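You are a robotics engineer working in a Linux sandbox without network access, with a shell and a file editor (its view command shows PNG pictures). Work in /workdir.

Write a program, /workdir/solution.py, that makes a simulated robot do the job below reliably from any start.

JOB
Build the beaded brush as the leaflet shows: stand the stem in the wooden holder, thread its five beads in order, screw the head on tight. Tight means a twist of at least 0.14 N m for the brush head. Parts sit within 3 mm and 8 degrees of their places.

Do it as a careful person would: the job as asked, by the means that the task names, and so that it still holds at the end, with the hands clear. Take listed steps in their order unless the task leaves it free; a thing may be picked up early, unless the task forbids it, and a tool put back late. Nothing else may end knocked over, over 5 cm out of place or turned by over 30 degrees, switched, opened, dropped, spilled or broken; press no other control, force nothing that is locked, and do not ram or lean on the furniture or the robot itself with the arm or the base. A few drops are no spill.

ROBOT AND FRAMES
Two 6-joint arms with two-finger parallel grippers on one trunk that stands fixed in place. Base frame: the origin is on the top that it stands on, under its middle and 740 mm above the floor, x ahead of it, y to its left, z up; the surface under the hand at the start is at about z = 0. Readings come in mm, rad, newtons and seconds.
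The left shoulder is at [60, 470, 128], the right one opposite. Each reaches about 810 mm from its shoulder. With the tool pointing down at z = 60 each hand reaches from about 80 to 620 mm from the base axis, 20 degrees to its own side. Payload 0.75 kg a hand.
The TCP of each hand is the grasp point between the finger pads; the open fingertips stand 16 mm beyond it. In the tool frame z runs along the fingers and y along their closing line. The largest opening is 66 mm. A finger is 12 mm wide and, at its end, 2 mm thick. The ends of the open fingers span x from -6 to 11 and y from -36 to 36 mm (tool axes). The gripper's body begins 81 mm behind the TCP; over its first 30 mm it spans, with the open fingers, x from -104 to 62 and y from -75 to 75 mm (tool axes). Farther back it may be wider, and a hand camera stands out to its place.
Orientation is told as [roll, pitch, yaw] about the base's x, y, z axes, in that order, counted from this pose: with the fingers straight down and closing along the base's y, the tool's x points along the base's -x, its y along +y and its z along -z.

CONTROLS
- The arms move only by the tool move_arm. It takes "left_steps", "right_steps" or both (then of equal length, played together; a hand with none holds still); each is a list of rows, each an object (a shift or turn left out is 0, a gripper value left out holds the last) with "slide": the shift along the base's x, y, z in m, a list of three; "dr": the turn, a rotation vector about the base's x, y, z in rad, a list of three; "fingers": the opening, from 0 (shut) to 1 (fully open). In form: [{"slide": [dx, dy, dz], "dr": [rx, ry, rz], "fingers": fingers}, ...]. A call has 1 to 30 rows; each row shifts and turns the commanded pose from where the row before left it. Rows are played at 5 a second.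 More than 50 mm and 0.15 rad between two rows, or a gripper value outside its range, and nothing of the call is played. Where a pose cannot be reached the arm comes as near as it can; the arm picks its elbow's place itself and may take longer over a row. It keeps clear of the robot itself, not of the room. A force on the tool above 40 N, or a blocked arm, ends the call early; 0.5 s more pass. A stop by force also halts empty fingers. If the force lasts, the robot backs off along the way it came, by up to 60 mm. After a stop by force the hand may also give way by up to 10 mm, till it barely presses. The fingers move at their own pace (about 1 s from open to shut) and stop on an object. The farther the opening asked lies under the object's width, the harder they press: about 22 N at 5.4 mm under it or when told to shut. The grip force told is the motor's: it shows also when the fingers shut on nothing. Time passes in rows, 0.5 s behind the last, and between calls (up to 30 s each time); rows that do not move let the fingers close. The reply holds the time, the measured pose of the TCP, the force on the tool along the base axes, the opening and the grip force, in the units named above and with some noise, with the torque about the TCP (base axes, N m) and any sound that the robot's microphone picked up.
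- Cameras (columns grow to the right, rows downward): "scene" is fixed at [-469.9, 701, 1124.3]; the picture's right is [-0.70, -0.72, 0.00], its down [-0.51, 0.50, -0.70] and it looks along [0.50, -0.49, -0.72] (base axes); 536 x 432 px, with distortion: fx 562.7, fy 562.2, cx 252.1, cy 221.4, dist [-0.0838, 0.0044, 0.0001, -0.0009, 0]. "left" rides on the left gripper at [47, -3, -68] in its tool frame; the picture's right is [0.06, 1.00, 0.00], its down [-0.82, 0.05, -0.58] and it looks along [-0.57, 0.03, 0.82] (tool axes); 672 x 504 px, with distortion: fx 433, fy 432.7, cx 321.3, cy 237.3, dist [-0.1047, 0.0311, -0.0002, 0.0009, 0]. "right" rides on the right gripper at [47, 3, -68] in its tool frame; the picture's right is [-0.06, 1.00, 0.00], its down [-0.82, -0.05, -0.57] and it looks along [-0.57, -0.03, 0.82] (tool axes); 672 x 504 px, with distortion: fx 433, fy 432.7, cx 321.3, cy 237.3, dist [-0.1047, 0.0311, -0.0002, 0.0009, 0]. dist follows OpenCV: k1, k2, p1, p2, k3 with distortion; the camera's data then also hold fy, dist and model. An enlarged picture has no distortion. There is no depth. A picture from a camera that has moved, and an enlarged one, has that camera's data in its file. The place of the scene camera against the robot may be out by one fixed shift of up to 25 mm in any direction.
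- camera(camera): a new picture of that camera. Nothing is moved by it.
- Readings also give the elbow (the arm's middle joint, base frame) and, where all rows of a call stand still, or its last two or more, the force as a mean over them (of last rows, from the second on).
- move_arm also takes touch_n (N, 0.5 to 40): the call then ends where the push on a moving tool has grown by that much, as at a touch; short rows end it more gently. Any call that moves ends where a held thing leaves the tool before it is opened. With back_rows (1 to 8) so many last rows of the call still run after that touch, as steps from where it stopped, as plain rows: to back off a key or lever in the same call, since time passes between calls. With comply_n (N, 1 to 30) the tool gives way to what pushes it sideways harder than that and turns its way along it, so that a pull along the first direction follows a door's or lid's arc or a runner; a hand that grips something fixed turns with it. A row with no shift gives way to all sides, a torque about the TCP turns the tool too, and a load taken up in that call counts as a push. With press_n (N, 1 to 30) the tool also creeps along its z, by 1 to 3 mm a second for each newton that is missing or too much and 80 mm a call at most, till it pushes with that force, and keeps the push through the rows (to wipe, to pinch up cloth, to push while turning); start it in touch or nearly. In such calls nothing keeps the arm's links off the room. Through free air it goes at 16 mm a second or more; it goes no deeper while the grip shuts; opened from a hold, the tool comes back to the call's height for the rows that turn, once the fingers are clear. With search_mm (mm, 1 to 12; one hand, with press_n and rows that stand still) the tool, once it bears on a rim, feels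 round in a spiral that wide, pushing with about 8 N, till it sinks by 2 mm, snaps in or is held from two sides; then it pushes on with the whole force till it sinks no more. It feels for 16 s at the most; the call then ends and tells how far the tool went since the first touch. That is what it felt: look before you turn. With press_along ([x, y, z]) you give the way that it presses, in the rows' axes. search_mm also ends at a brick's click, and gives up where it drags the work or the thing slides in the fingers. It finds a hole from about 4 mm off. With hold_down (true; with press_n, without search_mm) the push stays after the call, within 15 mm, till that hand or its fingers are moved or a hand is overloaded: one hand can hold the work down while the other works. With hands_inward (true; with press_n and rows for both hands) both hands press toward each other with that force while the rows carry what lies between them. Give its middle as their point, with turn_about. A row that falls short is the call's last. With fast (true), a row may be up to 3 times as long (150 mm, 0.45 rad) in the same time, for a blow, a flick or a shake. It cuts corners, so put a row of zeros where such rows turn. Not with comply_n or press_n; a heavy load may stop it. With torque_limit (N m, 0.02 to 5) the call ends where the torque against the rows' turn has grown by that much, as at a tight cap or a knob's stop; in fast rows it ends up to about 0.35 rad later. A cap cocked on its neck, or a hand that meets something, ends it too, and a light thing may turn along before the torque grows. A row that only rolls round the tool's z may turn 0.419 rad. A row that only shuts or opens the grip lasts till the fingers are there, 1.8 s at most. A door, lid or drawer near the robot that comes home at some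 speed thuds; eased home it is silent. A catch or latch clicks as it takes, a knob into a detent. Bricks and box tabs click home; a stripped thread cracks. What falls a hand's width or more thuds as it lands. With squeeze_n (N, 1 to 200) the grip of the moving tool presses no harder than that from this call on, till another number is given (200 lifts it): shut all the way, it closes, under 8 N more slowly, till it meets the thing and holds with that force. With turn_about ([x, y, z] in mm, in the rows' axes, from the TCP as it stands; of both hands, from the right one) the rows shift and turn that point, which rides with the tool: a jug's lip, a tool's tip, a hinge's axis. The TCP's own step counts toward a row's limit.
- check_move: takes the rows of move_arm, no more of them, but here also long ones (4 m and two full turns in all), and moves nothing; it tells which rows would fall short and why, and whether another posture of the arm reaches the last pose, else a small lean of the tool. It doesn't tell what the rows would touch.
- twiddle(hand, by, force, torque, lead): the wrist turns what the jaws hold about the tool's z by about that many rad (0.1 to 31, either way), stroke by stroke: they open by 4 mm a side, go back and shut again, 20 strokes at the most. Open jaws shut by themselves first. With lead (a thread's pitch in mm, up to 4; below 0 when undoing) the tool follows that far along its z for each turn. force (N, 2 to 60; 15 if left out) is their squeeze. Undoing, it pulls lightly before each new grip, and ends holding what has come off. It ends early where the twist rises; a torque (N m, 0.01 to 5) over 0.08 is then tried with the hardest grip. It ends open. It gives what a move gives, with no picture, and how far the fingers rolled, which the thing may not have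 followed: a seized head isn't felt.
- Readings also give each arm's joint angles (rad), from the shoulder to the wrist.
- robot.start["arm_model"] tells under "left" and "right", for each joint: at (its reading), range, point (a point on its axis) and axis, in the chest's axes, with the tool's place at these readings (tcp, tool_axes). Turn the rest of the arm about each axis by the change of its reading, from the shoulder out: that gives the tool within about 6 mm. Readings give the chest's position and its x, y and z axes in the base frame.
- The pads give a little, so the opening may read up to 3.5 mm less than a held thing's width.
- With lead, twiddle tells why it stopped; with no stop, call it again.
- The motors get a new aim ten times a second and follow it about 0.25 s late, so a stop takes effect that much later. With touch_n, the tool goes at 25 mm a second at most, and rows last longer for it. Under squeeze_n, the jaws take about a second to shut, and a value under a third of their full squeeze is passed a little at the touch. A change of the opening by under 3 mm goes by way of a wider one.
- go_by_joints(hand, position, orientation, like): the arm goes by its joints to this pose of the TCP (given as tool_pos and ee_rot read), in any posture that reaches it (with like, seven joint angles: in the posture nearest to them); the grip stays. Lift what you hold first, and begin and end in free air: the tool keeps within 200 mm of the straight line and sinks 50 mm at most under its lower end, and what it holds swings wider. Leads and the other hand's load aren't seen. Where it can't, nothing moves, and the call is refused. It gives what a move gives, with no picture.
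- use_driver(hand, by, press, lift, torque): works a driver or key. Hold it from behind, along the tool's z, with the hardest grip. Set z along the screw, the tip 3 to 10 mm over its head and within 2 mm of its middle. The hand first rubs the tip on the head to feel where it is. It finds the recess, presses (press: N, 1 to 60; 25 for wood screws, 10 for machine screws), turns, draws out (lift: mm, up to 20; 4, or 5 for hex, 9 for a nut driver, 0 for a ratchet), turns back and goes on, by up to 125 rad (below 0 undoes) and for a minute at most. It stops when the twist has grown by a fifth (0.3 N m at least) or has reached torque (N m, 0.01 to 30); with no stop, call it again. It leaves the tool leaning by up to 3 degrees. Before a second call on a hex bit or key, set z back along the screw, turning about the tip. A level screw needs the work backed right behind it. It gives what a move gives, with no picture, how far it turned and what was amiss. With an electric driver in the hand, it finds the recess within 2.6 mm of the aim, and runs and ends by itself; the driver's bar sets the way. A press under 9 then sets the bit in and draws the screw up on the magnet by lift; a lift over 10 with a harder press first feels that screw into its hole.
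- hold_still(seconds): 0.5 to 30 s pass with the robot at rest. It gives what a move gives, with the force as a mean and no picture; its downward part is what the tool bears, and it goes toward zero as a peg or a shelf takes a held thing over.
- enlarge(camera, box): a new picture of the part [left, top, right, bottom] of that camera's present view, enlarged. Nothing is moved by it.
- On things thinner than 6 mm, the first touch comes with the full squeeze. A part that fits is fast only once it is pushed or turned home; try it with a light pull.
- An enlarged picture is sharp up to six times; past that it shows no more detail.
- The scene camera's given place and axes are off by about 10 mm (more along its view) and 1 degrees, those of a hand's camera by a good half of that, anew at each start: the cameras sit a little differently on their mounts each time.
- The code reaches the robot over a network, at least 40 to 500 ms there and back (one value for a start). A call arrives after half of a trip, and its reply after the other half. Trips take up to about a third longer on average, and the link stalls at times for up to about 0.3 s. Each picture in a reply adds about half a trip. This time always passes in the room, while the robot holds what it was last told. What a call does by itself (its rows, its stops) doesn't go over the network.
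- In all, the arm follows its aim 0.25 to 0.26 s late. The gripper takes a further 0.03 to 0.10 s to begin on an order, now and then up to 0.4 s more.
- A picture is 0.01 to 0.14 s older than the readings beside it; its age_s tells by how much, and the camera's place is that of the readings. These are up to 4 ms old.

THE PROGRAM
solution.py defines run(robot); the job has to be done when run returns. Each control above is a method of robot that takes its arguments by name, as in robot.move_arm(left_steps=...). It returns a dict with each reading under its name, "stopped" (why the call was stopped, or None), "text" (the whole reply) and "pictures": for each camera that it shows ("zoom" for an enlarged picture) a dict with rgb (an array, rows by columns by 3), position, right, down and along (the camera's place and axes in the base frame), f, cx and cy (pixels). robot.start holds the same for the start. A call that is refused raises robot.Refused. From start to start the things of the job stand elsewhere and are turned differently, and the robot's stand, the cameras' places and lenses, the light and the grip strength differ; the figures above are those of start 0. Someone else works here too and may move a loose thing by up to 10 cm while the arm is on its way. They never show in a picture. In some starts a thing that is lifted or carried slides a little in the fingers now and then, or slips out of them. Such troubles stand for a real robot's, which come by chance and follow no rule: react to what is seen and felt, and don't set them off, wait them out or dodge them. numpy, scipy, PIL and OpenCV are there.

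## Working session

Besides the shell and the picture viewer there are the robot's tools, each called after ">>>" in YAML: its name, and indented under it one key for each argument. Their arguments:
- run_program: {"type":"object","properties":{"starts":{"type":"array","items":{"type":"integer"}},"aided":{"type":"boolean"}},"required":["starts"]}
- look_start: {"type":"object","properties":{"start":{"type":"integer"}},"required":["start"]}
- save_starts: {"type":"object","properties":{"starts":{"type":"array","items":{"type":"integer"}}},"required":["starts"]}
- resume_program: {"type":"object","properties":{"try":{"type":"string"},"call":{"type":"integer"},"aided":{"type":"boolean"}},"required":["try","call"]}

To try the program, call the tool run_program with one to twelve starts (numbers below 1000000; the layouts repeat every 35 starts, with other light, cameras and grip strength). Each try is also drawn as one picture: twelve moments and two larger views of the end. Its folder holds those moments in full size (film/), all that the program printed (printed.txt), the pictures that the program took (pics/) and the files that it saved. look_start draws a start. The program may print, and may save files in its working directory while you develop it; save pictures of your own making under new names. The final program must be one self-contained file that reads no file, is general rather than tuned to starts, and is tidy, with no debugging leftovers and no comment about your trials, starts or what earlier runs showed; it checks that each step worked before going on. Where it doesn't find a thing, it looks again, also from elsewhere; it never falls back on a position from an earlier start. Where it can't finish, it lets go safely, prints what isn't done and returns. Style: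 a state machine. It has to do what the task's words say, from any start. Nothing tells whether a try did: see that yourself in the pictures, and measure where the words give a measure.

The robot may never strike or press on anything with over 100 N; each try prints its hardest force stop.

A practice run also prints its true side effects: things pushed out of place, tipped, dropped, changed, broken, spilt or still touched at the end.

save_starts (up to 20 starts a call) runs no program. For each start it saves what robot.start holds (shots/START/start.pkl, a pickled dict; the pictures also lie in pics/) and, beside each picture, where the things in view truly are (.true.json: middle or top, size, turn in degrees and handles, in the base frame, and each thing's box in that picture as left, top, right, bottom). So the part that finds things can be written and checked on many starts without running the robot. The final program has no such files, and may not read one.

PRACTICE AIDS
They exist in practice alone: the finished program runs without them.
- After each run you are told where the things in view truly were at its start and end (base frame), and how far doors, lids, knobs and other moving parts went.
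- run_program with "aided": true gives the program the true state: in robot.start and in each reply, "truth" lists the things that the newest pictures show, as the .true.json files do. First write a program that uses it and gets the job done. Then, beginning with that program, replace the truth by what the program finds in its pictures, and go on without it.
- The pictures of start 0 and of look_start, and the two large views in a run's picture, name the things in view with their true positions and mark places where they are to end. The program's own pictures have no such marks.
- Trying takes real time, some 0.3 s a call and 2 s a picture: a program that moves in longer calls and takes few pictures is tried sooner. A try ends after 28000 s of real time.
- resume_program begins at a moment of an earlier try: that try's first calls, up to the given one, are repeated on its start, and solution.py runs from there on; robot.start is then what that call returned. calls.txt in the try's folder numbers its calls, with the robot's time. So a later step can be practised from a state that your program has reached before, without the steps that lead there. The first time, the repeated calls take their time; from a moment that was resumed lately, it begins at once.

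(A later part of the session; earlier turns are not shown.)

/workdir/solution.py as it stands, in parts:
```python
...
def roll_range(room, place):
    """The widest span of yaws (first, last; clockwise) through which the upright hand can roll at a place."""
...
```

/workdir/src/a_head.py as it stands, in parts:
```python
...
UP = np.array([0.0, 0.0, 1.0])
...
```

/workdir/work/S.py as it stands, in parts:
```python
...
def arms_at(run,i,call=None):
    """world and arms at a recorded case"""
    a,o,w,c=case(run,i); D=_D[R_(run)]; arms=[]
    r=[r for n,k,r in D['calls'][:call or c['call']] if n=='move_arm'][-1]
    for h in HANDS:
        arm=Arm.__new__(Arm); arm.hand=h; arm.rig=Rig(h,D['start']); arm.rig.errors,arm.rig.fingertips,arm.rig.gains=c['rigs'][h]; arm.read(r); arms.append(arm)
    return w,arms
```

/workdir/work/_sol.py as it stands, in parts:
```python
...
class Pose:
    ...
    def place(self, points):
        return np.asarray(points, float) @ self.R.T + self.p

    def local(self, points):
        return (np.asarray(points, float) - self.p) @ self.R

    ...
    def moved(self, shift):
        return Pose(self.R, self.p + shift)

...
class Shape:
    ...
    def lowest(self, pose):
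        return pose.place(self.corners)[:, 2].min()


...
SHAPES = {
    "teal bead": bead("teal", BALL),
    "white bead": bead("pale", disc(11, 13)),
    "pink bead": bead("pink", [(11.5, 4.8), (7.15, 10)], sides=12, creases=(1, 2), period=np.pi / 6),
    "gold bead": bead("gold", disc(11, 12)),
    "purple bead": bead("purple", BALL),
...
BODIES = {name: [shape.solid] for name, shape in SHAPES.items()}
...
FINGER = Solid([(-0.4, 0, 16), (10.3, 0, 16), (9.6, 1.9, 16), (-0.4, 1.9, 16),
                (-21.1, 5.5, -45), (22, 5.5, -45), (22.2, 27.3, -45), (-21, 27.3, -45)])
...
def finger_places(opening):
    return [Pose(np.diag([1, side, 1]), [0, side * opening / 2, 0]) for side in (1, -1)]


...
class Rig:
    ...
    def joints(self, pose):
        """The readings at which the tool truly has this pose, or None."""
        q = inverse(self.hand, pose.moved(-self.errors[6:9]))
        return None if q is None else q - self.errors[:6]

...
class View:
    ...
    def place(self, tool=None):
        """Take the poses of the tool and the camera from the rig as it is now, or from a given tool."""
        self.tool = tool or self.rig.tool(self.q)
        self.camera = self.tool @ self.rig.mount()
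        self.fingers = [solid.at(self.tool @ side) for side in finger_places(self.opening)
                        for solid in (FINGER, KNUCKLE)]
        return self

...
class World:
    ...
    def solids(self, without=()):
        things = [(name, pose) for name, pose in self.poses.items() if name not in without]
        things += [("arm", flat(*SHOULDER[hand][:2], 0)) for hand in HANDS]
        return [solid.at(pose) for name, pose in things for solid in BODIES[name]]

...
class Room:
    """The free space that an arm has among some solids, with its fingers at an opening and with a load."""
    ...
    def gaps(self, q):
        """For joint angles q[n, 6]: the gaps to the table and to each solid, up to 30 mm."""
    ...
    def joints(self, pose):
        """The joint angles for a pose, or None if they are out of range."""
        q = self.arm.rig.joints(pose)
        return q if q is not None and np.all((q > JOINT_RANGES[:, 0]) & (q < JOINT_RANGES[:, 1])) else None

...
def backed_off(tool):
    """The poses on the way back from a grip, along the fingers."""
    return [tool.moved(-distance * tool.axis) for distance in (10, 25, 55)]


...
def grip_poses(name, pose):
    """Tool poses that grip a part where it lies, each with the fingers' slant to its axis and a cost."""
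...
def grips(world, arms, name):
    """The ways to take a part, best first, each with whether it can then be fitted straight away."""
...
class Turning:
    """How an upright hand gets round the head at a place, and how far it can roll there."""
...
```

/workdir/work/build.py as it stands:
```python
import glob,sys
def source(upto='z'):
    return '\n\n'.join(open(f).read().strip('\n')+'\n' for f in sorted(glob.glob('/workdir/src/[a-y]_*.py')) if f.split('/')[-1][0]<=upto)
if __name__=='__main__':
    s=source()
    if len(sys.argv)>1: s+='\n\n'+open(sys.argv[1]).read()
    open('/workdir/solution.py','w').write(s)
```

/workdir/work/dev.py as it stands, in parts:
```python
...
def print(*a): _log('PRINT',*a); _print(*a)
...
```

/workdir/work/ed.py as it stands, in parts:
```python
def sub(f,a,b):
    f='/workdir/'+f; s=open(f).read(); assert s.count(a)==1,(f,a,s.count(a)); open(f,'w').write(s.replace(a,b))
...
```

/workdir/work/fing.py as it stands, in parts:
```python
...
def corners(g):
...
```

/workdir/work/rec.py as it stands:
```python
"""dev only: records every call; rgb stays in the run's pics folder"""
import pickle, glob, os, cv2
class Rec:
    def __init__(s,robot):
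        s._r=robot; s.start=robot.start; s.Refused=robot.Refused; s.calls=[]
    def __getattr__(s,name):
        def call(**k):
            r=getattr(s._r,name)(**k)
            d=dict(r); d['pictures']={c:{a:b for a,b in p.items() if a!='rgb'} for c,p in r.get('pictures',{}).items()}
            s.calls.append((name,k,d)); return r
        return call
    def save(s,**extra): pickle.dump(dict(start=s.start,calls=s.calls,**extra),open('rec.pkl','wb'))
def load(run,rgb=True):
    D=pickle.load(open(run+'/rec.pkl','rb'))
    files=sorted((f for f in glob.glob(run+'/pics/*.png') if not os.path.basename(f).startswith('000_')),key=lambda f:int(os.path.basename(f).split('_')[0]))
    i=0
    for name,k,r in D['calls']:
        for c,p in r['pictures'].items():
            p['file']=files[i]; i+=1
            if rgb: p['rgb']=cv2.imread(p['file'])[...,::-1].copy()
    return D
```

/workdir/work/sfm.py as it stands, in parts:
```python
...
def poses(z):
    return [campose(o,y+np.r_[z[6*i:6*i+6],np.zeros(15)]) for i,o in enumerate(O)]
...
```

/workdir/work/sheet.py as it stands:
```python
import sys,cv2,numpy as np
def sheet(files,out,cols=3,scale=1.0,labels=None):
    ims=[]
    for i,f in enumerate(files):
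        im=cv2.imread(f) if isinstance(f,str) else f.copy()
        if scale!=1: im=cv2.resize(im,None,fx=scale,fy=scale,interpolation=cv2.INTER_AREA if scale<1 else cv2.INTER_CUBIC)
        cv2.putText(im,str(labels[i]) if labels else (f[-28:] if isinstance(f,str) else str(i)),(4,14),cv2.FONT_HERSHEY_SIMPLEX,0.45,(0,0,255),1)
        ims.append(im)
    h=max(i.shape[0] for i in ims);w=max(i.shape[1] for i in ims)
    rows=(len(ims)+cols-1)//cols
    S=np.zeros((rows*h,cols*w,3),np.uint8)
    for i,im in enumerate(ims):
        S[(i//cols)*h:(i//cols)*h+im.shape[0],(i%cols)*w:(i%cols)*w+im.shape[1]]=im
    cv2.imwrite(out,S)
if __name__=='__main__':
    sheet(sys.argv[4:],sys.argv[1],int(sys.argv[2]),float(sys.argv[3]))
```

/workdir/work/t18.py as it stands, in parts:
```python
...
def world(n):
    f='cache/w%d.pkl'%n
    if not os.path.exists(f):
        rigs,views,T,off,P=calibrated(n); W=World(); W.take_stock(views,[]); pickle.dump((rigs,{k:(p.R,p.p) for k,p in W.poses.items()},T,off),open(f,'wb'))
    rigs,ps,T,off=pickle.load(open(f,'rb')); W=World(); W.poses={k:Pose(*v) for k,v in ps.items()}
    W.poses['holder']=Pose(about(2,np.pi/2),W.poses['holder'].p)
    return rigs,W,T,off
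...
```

```bash
cd /workdir && cat src/f_world.py; cat work/S.py work/t18.py work/t29.py work/ed.py work/moves.py work/scr.py
```

```text
# --------------------------------------------------------------------------
# What is on the table
# --------------------------------------------------------------------------

def first_marks(views):
    """The things of a colour of their own, found in the views of rigs that are still far off."""
    marks = {}
    for name, area in (("teal bead", 330), ("purple bead", 330), ("pink bead", 380), ("orange bead", 330),
                       ("holder", 3800)):
        colour, height = next(iter(SHAPES[name].skin)), SHAPES[name].high
        seen = [(view, uv, place) for view in views
                for uv, place in sightings(view, colour, height, area, sizes=(0.6, 1.5))]
        if seen:
            places = np.array([place for _, _, place in seen])
            near = norm(places[:, None] - places, axis=2) < 60
            group = np.nonzero(near[near.sum(1).argmax()])[0]
            if len(group) > 1:
                marks[name] = np.median(places[group], 0), (height, height + 10), [seen[i][:2] for i in group]
    return marks


def flat(x, y, yaw, z=0.0):
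    return Pose(about(2, yaw), [x, y, z])


def best_flat_pose(views, colour, points, weights, start, stages, blockers=()):
    """The place and yaw at which points of weight 1 show a colour and those of weight -1 the table.

    stages: (reach, step) of the shifts and (reach, step) of the yaw, from coarse to fine.
    """
    best = np.array(start, float)
    for shift, yaw in stages:
        poses = best + grid(shift, shift, yaw)
        places = points @ about(2, poses[:, 2]).transpose(0, 2, 1) + poses[:, None] * [1, 1, 0]
        score, shown = np.zeros(len(poses)), np.ones(len(poses))
        for view in views:
            free = view.frame.copy()
            for solid in [*view.fingers, *blockers]:
                if view.camera.local(solid.corners)[:, 2].min() > 1:
                    cv2.fillConvexPoly(free, cv2.convexHull(view.project(solid.corners).astype(np.int32)), 0)
            signs = cv2.blur((view.likeness(colour) - view.likeness("table")) * free, (5, 5))
            values = sample(signs, view.project(places)) * weights
            score += np.where(values < 0, 2 * values, values).sum(1)
            shown += abs(values).sum(1)
        best = poses[score.argmax()]
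    return flat(*best), (score / shown)[score.argmax()]


def find_leaflet(views):
    row = np.linspace(PANEL[0] + [0, 4, 0], PANEL[1] - [0, 4, 0], 9)
    rise = np.array([0.02, 0.08, 0.16, 0.3, 0.5, 0.75])[:, None, None] * (PANEL[3] - PANEL[0])
    paper = (row + rise).reshape(-1, 3)
    table = np.vstack([row - [7, 0, 0], (PANEL[:2] * [1, 1.025, 1] + rise[:3]).reshape(-1, 3)])
    points, weights = np.vstack([paper, table]), np.r_[np.ones(len(paper)), -1.5 * np.ones(len(table))]
    stages = [((300, 30), (0.6, 0.2)), ((48, 8), (0.2, 0.05)), ((10, 2), (0.045, 0.015))]
    pose, score = best_flat_pose(views, "pale", points, weights, (470, 0, 0), stages)
    return pose if score > 0.5 else None


def ground_map(views, colour, height, blockers, step=5):
    """The places on the table, and how well all views agree on a colour there at some height."""
    xs, ys = np.arange(-100, 620, step), np.arange(-480, 480, step)
    places = np.stack(np.meshgrid(xs, ys, [height], indexing="ij"), -1)[:, :, 0].astype(float)
    total, count = np.zeros(places.shape[:2]), np.full(places.shape[:2], 0.3)
    for view in views:
        seen = view.sees(places, blockers)
        total += seen * sample(view.likeness(colour), view.project(places))
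        count += seen
    return places, total / count


def find_boards(views, blockers):
    """The poses of the two wooden boards, by their sizes; a board that is not seen is left out."""
    places, wood = ground_map(views, "wood", 14, blockers)
    boards = {}
    for name, (length, width, height) in BOARDS.items():
        half, best = np.array([length, width]), (0, None)
        for yaw in np.arange(0, np.pi, np.pi / 18):
            inside = np.all(abs(grid((120, 5), (120, 5)) @ about(2, yaw)[:2, :2]) < half, 1).reshape(49, 49)
            cover = cv2.filter2D(wood, -1, inside / inside.sum(), borderType=cv2.BORDER_CONSTANT)
            if cover.max() > best[0]:
                best = cover.max(), (*places.reshape(-1, 3)[cover.argmax(), :2], yaw)
        if best[0] < 0.3:
            continue
        rim = Wire(loop(rectangle((-length, length), (-width, width), height))).edges(None, 40)[0]
        outward = np.where(abs(rim[:, :2]) > half - 0.01, np.sign(rim[:, :2]), 0) @ np.eye(2, 3)
        points = np.vstack([rim - 4 * outward, rim + 4 * outward - height * UP])
        stages = [((12, 3), (0.15, 0.05)), ((3, 1), (0.045, 0.015))]
        boards[name] = best_flat_pose(views, "wood", points, np.repeat([1, -1], len(rim)), best[1], stages,
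                                      blockers)[0]
        wood[np.all(abs(boards[name].local(places)[..., :2]) < half + 8, -1)] = 0
    return boards


def attitudes(tilts, spins=(0.0,), steps=24):
    """Axes that lean by each tilt towards all sides, each turned about itself by each spin."""
    return np.array([about(2, way) @ about(1, tilt) @ about(2, spin) for tilt in tilts for spin in spins
                     for way in (np.arange(steps) * 2 * np.pi / steps if tilt else [0.0])])


def ways_to_rest(name):
    """How a thing may rest: the colour and area of a patch on it, how far along its axis that patch
    lies from its middle, how high it is, and the thing's possible axes."""
    upright, lying = attitudes([0]), attitudes([np.pi / 2])
    if name == "head":
        return [("pale", 600, 22, 56.5, upright), ("pale", 500, 22, 15, lying),
                ("pale", 500, 22, 25, attitudes([1.35]))]
    if name == "stem":
        return [("brown", 450, 6, 24, upright), ("brown", 600, 0, 10, lying)]
    return [(next(iter(SHAPES[name].skin)), 3800 if name == "holder" else 350, 0, SHAPES[name].high, upright)]


def centre_by_colour(views, shape, pose, blockers, reach, doubt=0.3):
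    """Shift a pose by up to about reach to where the shape's colours show best; also gives the score."""
    for step in (reach / 2, reach / 5):
        places = pose.p + cube(2.1 * step, step)
        scores = colour_match(views, shape, np.repeat(pose.R[None], len(places), 0), places, blockers, doubt)
        pose = Pose(pose.R, places[scores.argmax()])
    return pose, scores.max()


def levelled(pose):
    """The same round thing, its frame turned about its axis till the y axis lies level."""
    x, y, z = pose.axis
    return Pose(about(2, np.arctan2(y, x)) @ about(1, np.arccos(np.clip(z, -1, 1))), pose.p)


def study(name, views, rough, blockers):
    """The exact pose of a thing in close views, whichever way it rests near a rough pose."""
    shape = SHAPES[name]
    spins = np.arange(0, shape.period, np.pi / 12) if shape.period else [0.0]
    groups = [(attitudes([0], spins), 8)]
    if "bead" in name:
        groups += [(attitudes(tilts, spins), 4) for tilts in ([np.pi / 2], [0.3, 0.55], [0.8, 1.05, 1.3])]
    elif rough.axis[2] < 0.95 and name == "stem":
        groups = [(attitudes([tilt], spins[::2], 42), 6) for tilt in (1.35, 1.6, 1.8, 2.0)]
    elif rough.axis[2] < 0.95:
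        groups = [([about(2, way) @ rough.R @ about(1, tilt) for way in np.arange(-3, 4) * 0.1
                    for tilt in np.arange(-2, 3) * 0.12], 6)]
    fits = []
    for group, reach in groups:
        coarse = [best_by_edges(views, shape, Pose(R, rough.p), cube(reach, 2), 1.3, blockers=blockers) for R in group]
        for pose, _ in best_of(coarse, 3):
            standing = pose.axis[2] > 0.999
            pose = best_by_edges(views, shape, pose, cube(2, 1), 0.7, blockers=blockers)[0]
            pose, share = refine(views, shape, pose, [2, 2, 2, *[0.01 if standing else 0.15] * 2, 0.15],
                                 (2.0, 1.2, 1.2, 0.8, 0.5, 0.35), blockers=blockers)
            fits.append((pose, share + 0.03 * standing))
    pose = best_of(fits)[0][0]
    return pose if shape.period else levelled(pose)


def shows(name, views, pose, blockers):
    """Whether a thing with this pose shows in two views at least, by its edges and by its colours."""
    shape, likeness, showing = SHAPES[name], [], set()
    for view in views:
        for colour, skin in shape.skin.items():
            points, normals = pose.place(skin[:, 0]), skin[:, 1] @ pose.R.T
            seen = ((normals * unit(view.camera.p - points)).sum(1) > 0.4) & view.sees(points, blockers)
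            if seen.sum() > 5:
                likeness += list(sample(view.likeness(colour), view.project(points[seen])))
                showing.add(view)
    edges = best_by_edges(views, shape, pose, cube(0, 1), 0.5, blockers=blockers)[1]
    return len(showing) > 1 and np.mean(likeness) > 0.3 and edges > 0.36


def sharpen(name, views, pose, blockers, reach):
    """Measure the pose of a thing anew, which is known to within reach; None if it is not there."""
    shape, tilt = SHAPES[name], 0.01 if pose.axis[2] > 0.998 else 0.08
    pose = best_by_edges(views, shape, pose, cube(reach, 1), 0.7, blockers=blockers)[0]
    pose = refine(views, shape, pose, [2, 2, 2, tilt, tilt, 0.08], blockers=blockers)[0]
    return pose if shows(name, views, pose, blockers) else None


def find_load(name, views, hold):
    """The pose of a held part in the tool's frame, which may have slid; and its share of edges."""
    shape = SHAPES[name]
    swings = [Pose(about(1, angle), PAD - about(1, angle) @ PAD) @ hold for angle in np.arange(-0.6, 0.61, 0.06)]
    slid = best_of(best_by_edges(views, shape, pose, grid((8, 0.8), (0, 1), (8, 0.8)), 0.5) for pose in swings)[0][0]
    fits = [refine(views, shape, pose, [2, 0.5, 2, 0.06, 0.1, 0.06]) for pose in (hold, slid)]
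    return fits[0] if fits[0][1] > fits[1][1] - 0.03 else fits[1]


def find_tip(views, place, reach):
    """Where the rod ends, within reach of a place; None if it is not there."""
    fits = []
    for z in place[2] + np.arange(-reach + 1, reach, 2.0):
        pose = best_by_edges(views, TIP, flat(*place[:2], 0, z), grid((reach, 0.5), (reach, 0.5), (0.7, 0.7)), 0.35,
                             above=z - 9)[0]
        fits.append(refine(views, TIP, pose, [1, 1, 1, 0.01, 0.01, 0], (0.6, 0.4, 0.3), above=z - 9))
    pose, share = best_of(fits)[0]
    return pose.p if share > 0.42 and all(view.sees(pose.p[None])[0] for view in views) else None


class World:
    """The poses of the things on the table, as far as they are known."""

    LOOSE = ("head", "stem", "pink bead", "teal bead", "purple bead", "orange bead", "gold bead", "white bead",
             "black bead")

    def __init__(self):
        self.poses = {}

    def solids(self, without=()):
        things = [(name, pose) for name, pose in self.poses.items() if name not in without]
        things += [("arm", flat(*SHOULDER[hand][:2], 0)) for hand in HANDS]
        return [solid.at(pose) for name, pose in things for solid in BODIES[name]]

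    def blockers(self, without=()):
        """The larger solids, which may hide a thing from a camera."""
        return [solid.at(pose.moved(-2 * UP)) for name, pose in self.poses.items() if name not in without
                for solid in BODIES[name][:3 if name == "trunk" else 1]]

    def level(self, place):
        """The height of what a loose thing would stand on at a place."""
        for name in ("holder", *BOARDS):
            if name in self.poses:
                body = BODIES[name][0].at(self.poses[name])
                if body.distance(np.array([[*place[:2], body.middle[2]]]))[0] < 0:
                    return body.corners[:, 2].max()
        return 0.0

    def put(self, name, pose):
        """Note a pose, set down on what the thing rests on."""
        level = 0.0 if name == "holder" else self.level(pose.p)
        levels = HOLE_FLOOR if name == "stem" and level == BOARDS["stem board"][2] else 0.0, level
        rise = min(np.array(levels) - SHAPES[name].lowest(pose), key=abs)
        self.poses[name] = pose.moved(rise * UP) if abs(rise) < 9 else pose

    def guesses(self, name, views):
        """Poses (axes and places) that a thing could have, by the patches of colour in the views."""
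        axes, places = [np.zeros((0, 3, 3))], [np.zeros((0, 3))]
        for colour, area, offset, height, turns in ways_to_rest(name):
            found = []
            for view in views:
                for pixel, place in sightings(view, colour, height, area):
                    place = view.on_level(pixel, height + self.level(view.on_level(pixel, height + 10)))
                    if all(norm(place - other) > 2.5 for other in found):
                        found.append(place)
                        axes.append(turns)
                        places.append(place - offset * turns[:, :, 2])
        return np.concatenate(axes), np.concatenate(places)

    def candidates(self, name, views):
        """Rough poses that a thing may have by the colours in some views, the likeliest first."""
        shape, blockers, doubt = SHAPES[name], self.blockers([name]), 0.2 + 0.08 * len(views)
        poses = [self.poses[name]] if name in self.poses else []
        if name == "stem" and "stem board" in self.poses:
            poses += [self.poses["stem board"] @ flat(x, 0, 0, HOLE_FLOOR - shape.low) for x in (-30, 30)]
        axes, places = self.guesses(name, views)
        free = np.all([solid.distance(places) > 0 for solid in blockers], 0)
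        axes, places = axes[free], places[free]
        scores = colour_match(views, shape, axes, places, blockers, doubt)
        for _ in range(3):
            if scores.max(initial=0) > 0.05:
                poses.append(Pose(axes[scores.argmax()], places[scores.argmax()]))
                scores[norm(places - poses[-1].p, axis=1) < 15] = 0
        fits = best_of([centre_by_colour(views, shape, pose, blockers, 4.0, doubt) for pose in poses], 3)
        return [pose for pose, score in fits if score > 0.2]

    def recognise(self, name, views):
        """The exact pose of a thing in close views, where it was or nearby; None if it does not show."""
        blockers = self.blockers([name])
        for rough in [self.poses[name], *self.candidates(name, views)]:
            pose = study(name, views, rough, blockers)
            if shows(name, views, pose, blockers):
                return pose
        return None

    def take_stock(self, views, fitted):
        """Find all things but the fitted parts in the views of a survey."""
        loose = [name for name in self.LOOSE if name not in fitted]
        for name in loose + list(BOARDS):
            self.poses.pop(name, None)
        self.poses["trunk"] = refine(views, SHAPES["trunk"], flat(0, 0, 0, 20), [4, 4, 0, 0, 0, 0], (5, 3, 2))[0]
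        leaflet = find_leaflet(views)
        if leaflet:
            self.poses["leaflet"] = leaflet
        self.poses.update(find_boards(views, self.blockers()))
        for name in ["holder"] * ("holder" not in self.poses) + loose:
            for pose in self.candidates(name, views)[:1]:
                self.put(name, pose)
import sys; sys.path.insert(0,'/workdir/work')
import build
open('/workdir/work/_sol.py','w').write(build.source())
from _sol import *
import pickle,glob,os,time
from rec import load
from sheet import sheet
np.set_printoptions(suppress=True,linewidth=200,precision=2)
def truth(r): return {t['name']+('' if 'board' not in t['name'] else str(int(t['size'][0]))):t for t in r['truth']}
def alltruth(D):
    T=truth(D['start'])
    for n,k,r in D['calls']:
        if 'truth' in r:
            for a,b in truth(r).items(): T.setdefault(a,b)
    return T
def survey_views(D,n=8):
    rigs={h:Rig(h,D['start']) for h in HANDS}; views=[]
    for h in HANDS:
        V=[View(rigs[h],r['pictures'][h],D['start'][h+'_gripper_width']) for nm,k,r in D['calls'] if h in r['pictures']][:n]
        rigs[h].balance(V); views+=V
    return rigs,views
def bgr(v,gain=140): return np.ascontiguousarray(np.clip(v.rgb*v.rig.gains*[.87,1,1.13]*gain,0,255).astype(np.uint8)[...,::-1])
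def cal15(rig):
    rig.errors=np.r_[np.radians([-0.3,-0.05,0.18,0.95,-0.54,-0.24]),-0.8,-1.6,0.7,np.radians([-0.59,-0.36,0.2])]
    rig.fingertips=Pose(rig.mount().R,rig.told_mount.p+[5.7,10.7,1.1]).local(FINGERTIPS)
def closeups():
    L=pickle.load(open('/workdir/runs/008_start15/log.pkl','rb')); rig=Rig('right',L['start']); cal15(rig)
    V=[View(rig,e['pic'],66.) for e in [e for e in L['log'] if 'pic' in e][:28]]; rig.balance(V[::2])
    return rig,V,truth(L['start'])
def dots(im,v,P,col=(0,0,255),r=1):
    for u in v.project(np.atleast_2d(P)):
        if abs(u).max()<2000: cv2.circle(im,(int(round(u[0]*16)),int(round(u[1]*16))),int(r*16),col,-1,cv2.LINE_AA,4)
    return im
def overlay(v,shape,pose,im=None,col=(0,0,255),r=1,**k):
    return dots(bgr(v) if im is None else im,v,shown_edges(v,shape,pose,**k)[0],col,r)
def crop(im,v,p,mm,size=300):
    u=v.project(np.array(p,float)); k=size/(mm*v.scale(np.array(p,float))); M=np.array([[k,0,size/2-k*u[0]],[0,k,size/2-k*u[1]]]); return cv2.warpAffine(im,M,(size,size),flags=cv2.INTER_CUBIC)
SURVEYS={int(r.split('start')[1]):r for r in glob.glob('/workdir/runs/01[178]_*')}
TN={'head':'brush head','stem':'brush stem'}
def fulltruth(n,D):
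    T=alltruth(D)
    for f in glob.glob('/workdir/shots/%d/pics/*.true.json'%n):
        import json
        j=json.load(open(f)); j=j if isinstance(j,list) else j.get('things',[])
        for a,b in truth({'truth':j}).items(): T.setdefault(a,b)
    return T
def calibrated(n):
    D=load(SURVEYS[n]); rigs,views=survey_views(D); T=alltruth(D); f='/workdir/work/cache/cal%d.pkl'%n
    if not os.path.exists(f):
        for h in HANDS: find_fingertips([v for v in views if v.rig is rigs[h]])
        for v in views: v.place()
        P=adjust(list(rigs.values()),first_marks(views))
        off=np.median([P[k]-T[k]['centre'] for k in P if k in T],0)*[1,1,0]
        pickle.dump(({h:(r.errors,r.fingertips) for h,r in rigs.items()},off,P),open(f,'wb'))
    c,off,P=pickle.load(open(f,'rb'))
    for h in HANDS: rigs[h].errors,rigs[h].fingertips=c[h]
    for v in views: v.place()
    return rigs,views,T,off,P
def R_(r): return glob.glob('/workdir/runs/%s'%r)[0] if '/' not in r else r
_D={}
def case(run,i):
    """args, out, world, case dict of a recorded perception call"""
    run=R_(run)
    if run not in _D: _D.clear(); _D[run]=load(run,False)
    D=_D[run]; c=D['cases'][i]; rigs={}
    for h in HANDS:
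        rigs[h]=Rig(h,D['start']); rigs[h].errors,rigs[h].fingertips,rigs[h].gains=c['rigs'][h]
    def un(x):
        if isinstance(x,list): return [un(y) for y in x]
        if isinstance(x,tuple) and x and isinstance(x[0],str) and x[0][0]=='#':
            if x[0]=='#pose': return Pose(x[1],x[2])
            if x[0]=='#solid': return Solid(x[1])
            if x[0]=='#shape': return SHAPES[x[1]]
            if x[0]=='#world':
                w=World(); w.poses={k:un(v) for k,v in x[1].items()}; return w
            if x[0]=='#arm':
                a=Arm.__new__(Arm); a.hand=x[1]; a.rig=rigs[x[1]]; a.q=x[2]; return a
            if x[0]=='#view':
                r=D['calls'][x[2]][2]; p=dict(next(iter(r['pictures'].values()))); p['rgb']=cv2.imread(p['file'])[...,::-1].copy()
                v=View(rigs[x[1]],p,x[3]); v.truth=truth(r) if 'truth' in r else {}; return v.place(un(x[4]))
        return x
    return un(c['args']),un(c['out']),un(c['world']),c
def cases(run,f):
    run=R_(run)
    if run not in _D: _D.clear(); _D[run]=load(run,False)
    return [i for i,c in enumerate(_D[run]['cases']) if c['f']==f]
def arms_at(run,i,call=None):
    """world and arms at a recorded case"""
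    a,o,w,c=case(run,i); D=_D[R_(run)]; arms=[]
    r=[r for n,k,r in D['calls'][:call or c['call']] if n=='move_arm'][-1]
    for h in HANDS:
        arm=Arm.__new__(Arm); arm.hand=h; arm.rig=Rig(h,D['start']); arm.rig.errors,arm.rig.fingertips,arm.rig.gains=c['rigs'][h]; arm.read(r); arms.append(arm)
    return w,arms
from S import *
import multiprocessing as mp
class FA:
    def __init__(s,rig): s.rig=rig; s.hand=rig.hand; s.q=rig.joints(Pose(hand_axes(0),[220,-470*SIDE[rig.hand],290]))
def world(n):
    f='cache/w%d.pkl'%n
    if not os.path.exists(f):
        rigs,views,T,off,P=calibrated(n); W=World(); W.take_stock(views,[]); pickle.dump((rigs,{k:(p.R,p.p) for k,p in W.poses.items()},T,off),open(f,'wb'))
    rigs,ps,T,off=pickle.load(open(f,'rb')); W=World(); W.poses={k:Pose(*v) for k,v in ps.items()}
    W.poses['holder']=Pose(about(2,np.pi/2),W.poses['holder'].p)
    return rigs,W,T,off
def one(n):
    rigs,W,T,off=world(n); arms=[FA(r) for r in rigs.values()]; t=time.time(); out='%2d '%n; fitted=[]
    err=[norm((W.poses[k].place([0,0,44*(k=='stem')])-off-T[TN.get(k,k)]['centre'])) if k in W.poses else 99 for k in W.LOOSE if TN.get(k,k) in T]
    out+='e%.0f(%s) '%(max(err),W.LOOSE[np.argmax(err)][:4])
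    for name in ORDER:
        ol=[outlooks(W,a,name)[1] for a in arms]
        G=grips(W,arms,name,fitted)
        if not G: out+=' NONE'
        else:
            g,direct=G[0]; room=Room(g.arm,W.solids([name]),g.opening)
            gap=room.gaps([room.joints(p) for p in [g.tool,*backed_off(g.tool)]])[:,1:].min()
            r=Room(g.arm,W.solids(),g.opening).route(backed_off(g.tool)[-1])
            out+=' %s%s%.1f/%.0f%s%s'%(g.arm.hand[0],'' if direct else 'RELAY',np.arccos(-g.hold.axis[2]),gap,'' if r else 'NOROUTE','' if min(ol)<99 else 'NOLOOK')
        s=Seat(name,W.poses['holder']); W.poses[name]=s.part(np.pi/2,-s.depth); fitted.append(name)
    rr=[roll_range(Room(a,W.solids(['head']),44),W.poses['head'].p+17.5*UP) for a in arms]
    return out+' roll %s t%.0f'%([None if r is None else round(r[0]-r[1],1).item() for r in rr],time.time()-t)
if __name__=='__main__':
    with mp.Pool(2) as p:
        for o in p.imap(one,[int(a) for a in sys.argv[1:]] or range(35)): print(o)
from S import *
w,arms=arms_at('021_start0',35); t=time.time()
G=grips(w,arms,'gold bead'); print(len(G),time.time()-t)
for g,d in G[:8]: print(g.arm.hand,d,g.opening,np.arctan2(-g.hold.axis[0],-g.hold.axis[2]),g.tool.axis,g.tool.R[:,1],Room(g.arm,w.solids(['gold bead']),g.opening).gaps([g.arm.rig.joints(g.tool)]).min())
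w,arms=arms_at('021_start1',57,492)
for arm in arms:
    T=Turning(w,arm,w.poses['head'].place([0,0,SCREW_GRIP])); print(T.span,arm.rig.joints(T.tool()),Room(arm,w.solids(),66).route(T.tool(back=55,aside=22)))
def sub(f,a,b):
    f='/workdir/'+f; s=open(f).read(); assert s.count(a)==1,(f,a,s.count(a)); open(f,'w').write(s.replace(a,b))
def cut(f,a,b,new):
    f='/workdir/'+f; s=open(f).read(); i=s.index(a); j=s.index(b,i) if b else len(s); open(f,'w').write(s[:i]+new+s[j:])
from S import *
def moves(run,upto=10**9,thr=3):
    D=load(R_(run),False); last=truth(D['start']); 
    for i,(n,k,r) in enumerate(D['calls'][:upto]):
        if n=='move_arm':
            pos=r; 
            s=[l for l in r['text'].split('\n') if 'sound' in l or 'heard' in l]
            if s: print(i,s)
        if r['pictures'] and 'truth' in r:
            for a,t in truth(r).items():
                if a in last and (norm(np.array(t['centre'])-last[a]['centre'])>thr or abs(t.get('tilt',0)-last[a].get('tilt',0))>8):
                    yield i,a,last[a],t,pos
                last[a]=t
if __name__=='__main__':
    for i,a,p,t,pos in moves(sys.argv[1],int(sys.argv[2])):
        print(i,'t %.0f'%pos['time_s'],a,p['centre'],p.get('tilt'),'->',t['centre'],t.get('tilt'),'R',np.round(pos['right_tool_pos']),'L',np.round(pos['left_tool_pos']))
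from S import *
def screw(run):
    D=load(R_(run),False); L=open(R_(run)+'/log.txt').read()
    a=int(L.split('STROKE')[1].split('call ')[1].split()[0]); h=L.split('STROKE [head ')[1].split(']')[0]; out=[]
    for i,(n,k,r) in enumerate(D['calls'][a:],a):
        if n=='move_arm' and r[h+'_gripper_width']<33 and r[h+'_gripper_width']>9:
            out.append('%.2f:%.2f%s'%(r[h+'_joint angles'][6],r[h+'_ft_torque'][2],'!' if r['stopped'] else ''))
        elif out and out[-1]!='|': out.append('|')
    print(run,h,' '.join(out))
if __name__=='__main__':
    for r in sys.argv[1:]: screw(r)
```

```bash
cd /workdir/work && export OMP_NUM_THREADS=1 OPENBLAS_NUM_THREADS=1 && cat > t30.py <<'EOF'
from S import *
w,arms=arms_at('021_start0',35); name='gold bead'
pose=w.poses[name]; print(pose.p,pose.axis)
for k,v in w.poses.items(): print(k,v.p,v.axis)
shape=SHAPES[name]; others=w.solids([name]); names=['table']+[n for n,p in w.poses.items() if n!=name for s in BODIES[n]]+['arm']*4
from collections import Counter
C=Counter(); best=[]
for arm in arms:
    for part,tool,slant,cost in grip_poses(name,pose):
        for opening in (40,30):
            room=Room(arm,others,opening)
            tips = np.vstack([(tool @ side).place(FINGER.corners[:4]) for side in finger_places(opening)])
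            rise = max(shape.lowest(pose) + 1.3 - tips[:, 2].min(), 0)
            t=tool.moved(rise*UP)
            q=[room.joints(p) for p in [t,*backed_off(t),t.moved(35*UP)]]
            if any(x is None for x in q): C['range']+=1; continue
            g=room.gaps(q).min(0); C[names[g.argmin()]]+=1
            best.append((g.min(),names[g.argmin()],arm.hand,slant,opening,rise,t.axis,t.R[:,1]))
print(C)
for b in sorted(best,key=lambda b:-b[0])[:15]: print(b)
EOF
python3 t30.py
```

```text
[143.33 -33.03  10.88] [-0.58  0.32  0.75]
trunk [-1.01 -1.18 20.  ] [-0. -0.  1.]
leaflet [448. -44.   0.] [0. 0. 1.]
flat board [169. 159.   0.] [0. 0. 1.]
stem board [ 248. -179.    0.] [0. 0. 1.]
holder [179.71 -53.5   12.29] [-0.    0.01  1.  ]
head [ 177.78 -336.48   34.5 ] [0. 0. 1.]
stem [179.71 -53.5   28.29] [0. 0. 1.]
pink bead [179.71 -53.5   87.29] [0. 0. 1.]
teal bead [179.71 -53.5   55.29] [0. 0. 1.]
purple bead [ 106.62 -172.43    9.  ] [0. 0. 1.]
orange bead [193.   210.39  19.  ] [0. 0. 1.]
gold bead [143.33 -33.03  10.88] [-0.58  0.32  0.75]
white bead [179.71 -53.5   70.79] [0. 0. 1.]
black bead [144.01 186.97  16.5 ] [0. 0. 1.]
Counter({'trunk': 152, 'pink bead': 100, 'stem': 66, 'range': 49, 'white bead': 17, 'holder': 12, 'stem board': 4})
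(np.float64(0.5298990972116897), 'stem', 'left', -0.4, 40, np.float64(1.5130866979450304), array([ 0.24, -0.25, -0.94]), array([ 0.3 ,  0.94, -0.17]))
(np.float64(0.5298990972116613), 'stem', 'right', -0.4, 40, np.float64(1.5130866979450304), array([ 0.24, -0.25, -0.94]), array([ 0.3 ,  0.94, -0.17]))
(np.float64(0.4526263295438113), 'stem', 'right', -0.4, 40, np.float64(1.5130866979450304), array([ 0.34, -0.07, -0.94]), array([0.64, 0.75, 0.17]))
(np.float64(0.45262632954371185), 'stem', 'left', -0.4, 40, np.float64(1.5130866979450304), array([ 0.34, -0.07, -0.94]), array([0.64, 0.75, 0.17]))
(np.float64(-0.31207404473011735), 'stem', 'left', -0.4, 30, np.float64(0.6517126067910823), array([ 0.24, -0.25, -0.94]), array([ 0.3 ,  0.94, -0.17]))
(np.float64(-0.3120740447301884), 'stem', 'right', -0.4, 30, np.float64(0.6517126067910823), array([ 0.24, -0.25, -0.94]), array([ 0.3 ,  0.94, -0.17]))
(np.float64(-0.39035831825722056), 'stem', 'left', -0.4, 30, np.float64(0.6517126067910823), array([ 0.34, -0.07, -0.94]), array([0.64, 0.75, 0.17]))
(np.float64(-0.39035831825723477), 'stem', 'right', -0.4, 30, np.float64(0.6517126067910823), array([ 0.34, -0.07, -0.94]), array([0.64, 0.75, 0.17]))
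(np.float64(-1.033799535470236), 'holder', 'right', -0.4, 40, np.float64(4.530445829257363), array([ 0.41, -0.01, -0.91]), array([0.75, 0.58, 0.33]))
(np.float64(-1.033799535470236), 'holder', 'left', -0.4, 40, np.float64(4.530445829257363), array([ 0.41, -0.01, -0.91]), array([0.75, 0.58, 0.33]))
(np.float64(-1.216195286375508), 'holder', 'right', -0.4, 40, np.float64(4.530445829257363), array([ 0.22, -0.35, -0.91]), array([ 0.09,  0.94, -0.33]))
(np.float64(-1.2161952863756216), 'holder', 'left', -0.4, 40, np.float64(4.530445829257363), array([ 0.22, -0.35, -0.91]), array([ 0.09,  0.94, -0.33]))
(np.float64(-1.9592167491497594), 'holder', 'right', -0.4, 30, np.float64(2.8663988677736194), array([ 0.22, -0.35, -0.91]), array([ 0.09,  0.94, -0.33]))
(np.float64(-1.9592167491497594), 'holder', 'left', -0.4, 30, np.float64(2.8663988677736194), array([ 0.22, -0.35, -0.91]), array([ 0.09,  0.94, -0.33]))
(np.float64(-2.0286426120410246), 'holder', 'right', -0.4, 30, np.float64(2.8663988677736176), array([ 0.41, -0.01, -0.91]), array([0.75, 0.58, 0.33]))
```

View /workdir/start0/pics/000_scene.png

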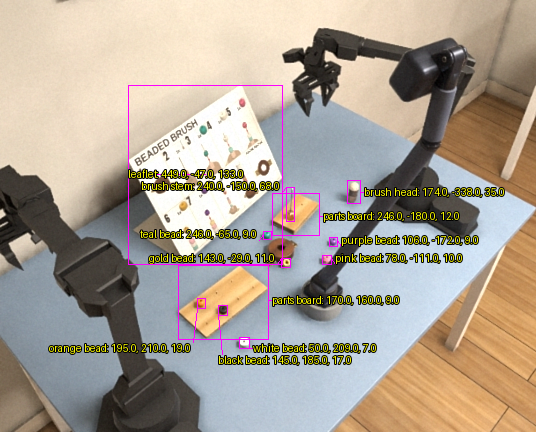

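```bash
cd /workdir/work && export OMP_NUM_THREADS=1 OPENBLAS_NUM_THREADS=1 && python3 - <<'EOF'
from ed import *
sub('work/t18.py','G=grips(W,arms,name,fitted)','G=grips(W,arms,name); out+=" [%.0f]"%norm((W.poses[name].p-W.poses["holder"].p)[:2])')
sub('work/t18.py',"rr=[roll_range(Room(a,W.solids(['head']),44),W.poses['head'].p+17.5*UP) for a in arms]","rr=[Turning(W,a,W.poses['head'].p+17.5*UP).span for a in arms]")
EOF
time python3 t18.py
```

```text
 0 e6(gold)  [118] r0.5/7 [68] l0.6/15 [289] l0.4/30 [120] r0.4/30 [40] NONE [143] r0.4/30 [286] r0.4/29 roll [5.6, 5.6] t10
 1 e2(stem)  [198] r0.5/7 [184] r0.6/22 [82] r0.4/19 [250] l0.4/30 [147] l0.4/24 [147] l0.4/30 [97] r0.4/30 roll [5.6, 5.6] t12
 2 e3(stem)  [168] l0.5/7 [76] r0.6/23 [263] l0.4/30 [356] l0.4/26 [326] l0.4/30 [182] l0.4/23 [77] l0.4/25 roll [5.6, 0.0] t9
 3 e4(stem)  [144] r0.5/7 [160] r0.6/20 [200] l0.6/22 [251] l0.4/10 [273] r0.4/30 [190] r0.4/30 [85] r0.4/21 roll [5.6, 0.0] t10
 4 e6(stem)  [204] r0.2/2 [274] l0.6/1 [144] r0.4/27 [191] r0.4/21 [99] l0.4/28 [138] r0.4/30 [120] r0.4/30 roll [5.6, 0.0] t10
 5 e3(stem)  [186] r0.5/7 [85] r0.6/14 [151] r0.4/22 [197] l0.4/23 [244] l0.4/22 [118] l0.4/19 [288] r0.4/28 roll [5.6, 0.0] t9
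 6 e4(head)  [160] r0.5/7 [118] l0.6/22 [85] l0.6/1 [255] l0.6/28 [89] l0.4/10 [372] r0.6/22 [271] r0.4/30 roll [5.6, 0.0] t10
 7 e3(teal)  [190] r0.5/7 [376] l0.6/29 [96] l0.4/26 [80] l0.4/13 [268] l0.4/30 [93] r0.4/28 [137] r0.4/30 roll [5.6, 5.6] t11
 8 e8(stem)  [198] r0.2/2 [69] r0.6/24 [124] r0.4/26 [375] l0.4/30 [94] l0.4/21 [168] r0.4/30 [80] r0.4/29 roll [5.6, 0.0] t11
 9 e2(stem)  [179] r0.5/7 [353] r0.6/30 [94] l0.6/14 [65] r0.6/18 [189] r0.4/28 [102] r0.4/26 [84] r0.4/30 roll [5.6, 0.0] t10
10 e6(stem)  [193] r0.2/2 [216] l0.6/21 [85] r0.4/20 [153] r0.4/30 [82] r0.4/21 [104] r0.3/19 [162] r0.4/30 roll [5.6, 0.0] t10
11 e3(gold)  [105] r0.5/7 [77] r0.6/18 [292] l0.4/18 [102] l0.4/26 [162] l0.4/17 [384] l0.4/30 [179] l0.4/22 roll [0.0, 5.6] t9
12 e7(stem)  [184] r0.2/2 [86] r0.6/29 [142] r0.4/29 [310] l0.8/17 [372] l0.4/27 [110] r0.4/13 [74] l0.4/26 roll [5.6, 0.0] t10
13 e2(head)  [205] r0.5/7 [113] r0.6/16 [266] r0.4/30 [164] r0.4/30 [213] l0.4/24 [146] r0.4/20 [234] r0.4/30 roll [5.6, 0.0] t9
14 e3(blac)  [195] r0.5/7 [355] l0.6/23 [130] r0.4/17 [222] l0.4/27 [97] r0.4/25 [151] r0.4/1 [53] l0.4/23 roll [5.6, 0.0] t12
15 e4(stem)  [181] r0.5/7 [184] r0.6/17 [100] l0.4/22 [135] l0.4/18 [140] r0.4/19 [214] l0.4/22 [183] r0.4/14 roll [5.6, 0.0] t11
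16 e3(stem)  [217] r0.5/7 [102] l0.6/22 [136] r0.4/29 [401] l0.4/30 [188] r0.4/30 [267] l0.4/30 [92] r0.4/30 roll [5.6, 0.0] t8
17 e3(blac)  [120] r0.5/7 [151] r0.6/26 [130] r0.4/23 [59] r0.6/5 [120] r0.4/30 [292] r0.6/24 [305] r0.4/30 roll [5.6, 0.0] t9
18 e6(head)  [182] r0.5/7 [81] l0.6/10 [96] l0.4/24 [327] l0.4/30 [421] l0.4/29 [89] r0.4/19 [273] r0.4/30 roll [5.6, 0.0] t9
19 e7(stem)  [193] r0.2/2 [177] r0.6/30 [259] l0.6/15 [270] l0.6/22 [96] l0.4/19 [346] l0.4/29 [84] r0.4/30 roll [5.6, 0.0] t9
20 e2(gold)  [177] r0.5/7 [92] l0.6/25 [106] r0.4/22 [73] r0.4/12 [78] r0.4/13 [200] r0.4/1 [173] r0.4/30 roll [5.6, 0.0] t10
21 e6(stem)  [205] r0.2/2 [169] l0.6/17 [81] l0.4/17 [128] l0.4/23 [138] r0.4/20 [102] l0.4/19 [80] r0.4/30 roll [5.6, 0.0] t12
22 e3(whit)  [142] r0.5/7 [93] l0.6/12 [423] l0.4/24 [84] l0.4/19 [209] l0.6/20 [93] l0.4/4 [123] l0.4/30 roll [5.6, 0.0] t11
23 e3(head)  [175] r0.5/7 [174] l0.6/22 [60] r0.4/9 [98] r0.0/6 [343] l0.6/22 [79] r0.4/17 [244] r0.6/16 roll [5.6, 0.0] t9
24 e3(stem)  [174] r0.5/7 [113] r0.6/30 [102] r0.4/22 [187] l0.4/13 [215] l0.4/30 [338] l0.4/30 [70] l0.4/28 roll [5.6, 5.6] t11
25 e1(stem)  [149] r0.5/7 [268] l0.6/22 [89] r0.4/22 [181] r0.4/30 [177] r0.4/30 [112] r0.4/23 [82] r0.4/22 roll [5.6, 0.0] t9
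26 e2(pink)  [156] r0.5/7 [154] l0.6/21 [187] r0.4/30 [342] l0.6/22 [162] r0.4/30 [116] r0.4/16 [109] r0.4/30 roll [5.6, 0.0] t10
27 e2(blac)  [184] r0.5/7 [153] l0.6/23 [114] l0.4/30 [227] l0.4/27 [74] r0.4/14 [173] r0.4/20 [86] l0.8/5 roll [5.6, 0.0] t10
28 e3(head)  [196] r0.5/7 [205] r0.6/24 [180] l0.4/20 [141] r0.4/17 [98] l0.4/28 [100] r0.4/16 [168] r1.0/30 roll [5.6, 0.0] t11
29 e4(head)  [201] l0.5/7 [82] r0.6/18 [252] l0.4/30 [232] l0.4/24 [179] r0.4/15 [113] l0.4/29 [142] r0.4/30 roll [5.6, 5.6] t11
30 e2(gold)  [209] r0.5/7 [111] r0.6/17 [190] r0.4/26 [239] l0.4/30 [81] r0.4/15 [166] l0.6/8 [110] l1.6/15 roll [5.6, 0.0] t8
31 e6(oran)  [213] r0.5/7 [175] r0.6/8 [252] r0.4/15 [93] r0.4/27 [155] r0.4/30 [95] r0.4/30 [134] r0.4/29 roll [5.6, 0.0] t10
32 e2(blac)  [168] r0.5/7 [64] r0.6/14 [100] r0.6/18 [152] r0.4/30 [173] r0.4/30 [158] r0.4/15 [68] r0.4/24 roll [5.6, 0.0] t8
33 e2(blac)  [201] r0.5/7 [362] l0.6/30 [141] r0.4/27 [387] l0.4/30 [390] l0.4/30 [179] r0.4/18 [136] NONE roll [5.6, 0.0] t7
34 e2(head)  [154] r0.5/7 [91] l0.6/19 [141] l0.4/30 [97] r0.4/12 [320] l0.4/27 [289] l0.4/30 [144] r0.4/30 roll [5.6, 0.0] t10
real	2m55.224s
user	5m37.463s
sys	0m1.110s
```

```bash
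cd /workdir/work && export OMP_NUM_THREADS=1 OPENBLAS_NUM_THREADS=1 && cat > t31.py <<'EOF'
from t18 import *
for n in (4,8,10,12,19,21,1,2):
    rigs,W,T,off=world(n); print(n,W.poses['stem'].p,T['brush stem']['centre'],off,W.poses['stem board'].local(W.poses['stem'].p))
n=33; rigs,W,T,off=world(n); print(W.poses['head'].p,W.poses['head'].axis,T['brush head'])
for k,v in W.poses.items(): print(k,v.p)
EOF
python3 t31.py; ls -la cache | head -5; ls -la cache/w4.pkl ../src
```

```text
4 [ 131.35 -297.     18.  ] [128.0, -296.0, 68.0] [ 1.47 -0.41 -0.  ] [28.02  1.23 18.  ]
8 [ 201.1  -295.21   18.  ] [197.0, -296.0, 68.0] [-1.37 -0.64 -0.  ] [28.78  0.76 18.  ]
10 [ 202.1  -278.93   18.  ] [204.0, -279.0, 68.0] [-1.72 -0.06  0.  ] [29.26 -0.3  18.  ]
12 [ 104.83 -272.5    18.  ] [106.0, -268.0, 68.0] [-2.21 -1.42  0.  ] [26.68 -0.83 18.  ]
19 [ 193.5 -291.    18. ] [186.0, -290.0, 68.0] [4.29 0.95 0.  ] [28.27  1.29 18.  ]
21 [ 103.18 -211.82   18.  ] [104.0, -213.0, 68.0] [-2.5   1.48 -0.  ] [28.11  2.88 18.  ]
1 [ 161.82 -187.58   24.  ] [160.0, -186.0, 68.0] [-0.01 -0.18  0.  ] [29.78 -1.43 24.  ]
2 [ 112.88 -168.1    24.  ] [110.0, -169.0, 68.0] [ 4.83 -1.02  0.  ] [28.92 -0.52 24.  ]
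[ 65.68 -27.15  13.47] [-0.71 -0.71  0.  ] {'name': 'brush head', 'centre': [65.0, -28.0, 15.0], 'size': [30.0, 30.0, 69.0], 'yaw': 138.0, 'tilt': 90, 'foot_top_z': [-3.0, 34.0]}
trunk [ 0.89  0.42 20.  ]
leaflet [474. -88.   0.]
flat board [172. 110.   0.]
stem board [ 224. -322.    0.]
holder [181.57 -98.76  12.  ]
head [ 65.68 -27.15  13.47]
stem [ 228.1  -294.81   24.  ]
pink bead [ 64.14 270.18  10.  ]
teal bead [ 21.39 225.35   9.  ]
purple bead [271.82  56.24   9.  ]
orange bead [195.99 161.01  19.  ]
gold bead [196.17 290.76   6.  ]
white bead [ 260.21 -215.41    6.5 ]
black bead [146.89 138.04  16.5 ]
total 69868
drwxr-xr-x 2 agent agent    4096 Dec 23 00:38 .
drwxr-xr-x 4 agent agent    4096 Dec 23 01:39 ..
-rw-r--r-- 1 agent agent     872 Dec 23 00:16 cal0.pkl
-rw-r--r-- 1 agent agent     872 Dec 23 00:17 cal1.pkl
-rw-r--r-- 1 agent agent 2038509 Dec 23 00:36 cache/w4.pkl

../src:
total 112
drwxr-xr-x 2 agent agent  4096 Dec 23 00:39 .
drwxr-xr-x 8 agent agent  4096 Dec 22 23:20 ..
-rw-r--r-- 1 agent agent   982 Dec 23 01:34 a_head.py
-rw-r--r-- 1 agent agent  4081 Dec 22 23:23 b_kin.py
-rw-r--r-- 1 agent agent 11067 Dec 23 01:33 c_shape.py
-rw-r--r-- 1 agent agent  9719 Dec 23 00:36 d_view.py
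-rw-r--r-- 1 agent agent  8767 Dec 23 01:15 e_fit.py
-rw-r--r-- 1 agent agent 15072 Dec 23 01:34 f_world.py
-rw-r--r-- 1 agent agent 13980 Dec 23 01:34 g_plan.py
-rw-r--r-- 1 agent agent  6682 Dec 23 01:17 h_arm.py
-rw-r--r-- 1 agent agent 18384 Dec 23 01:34 i_job.py
```

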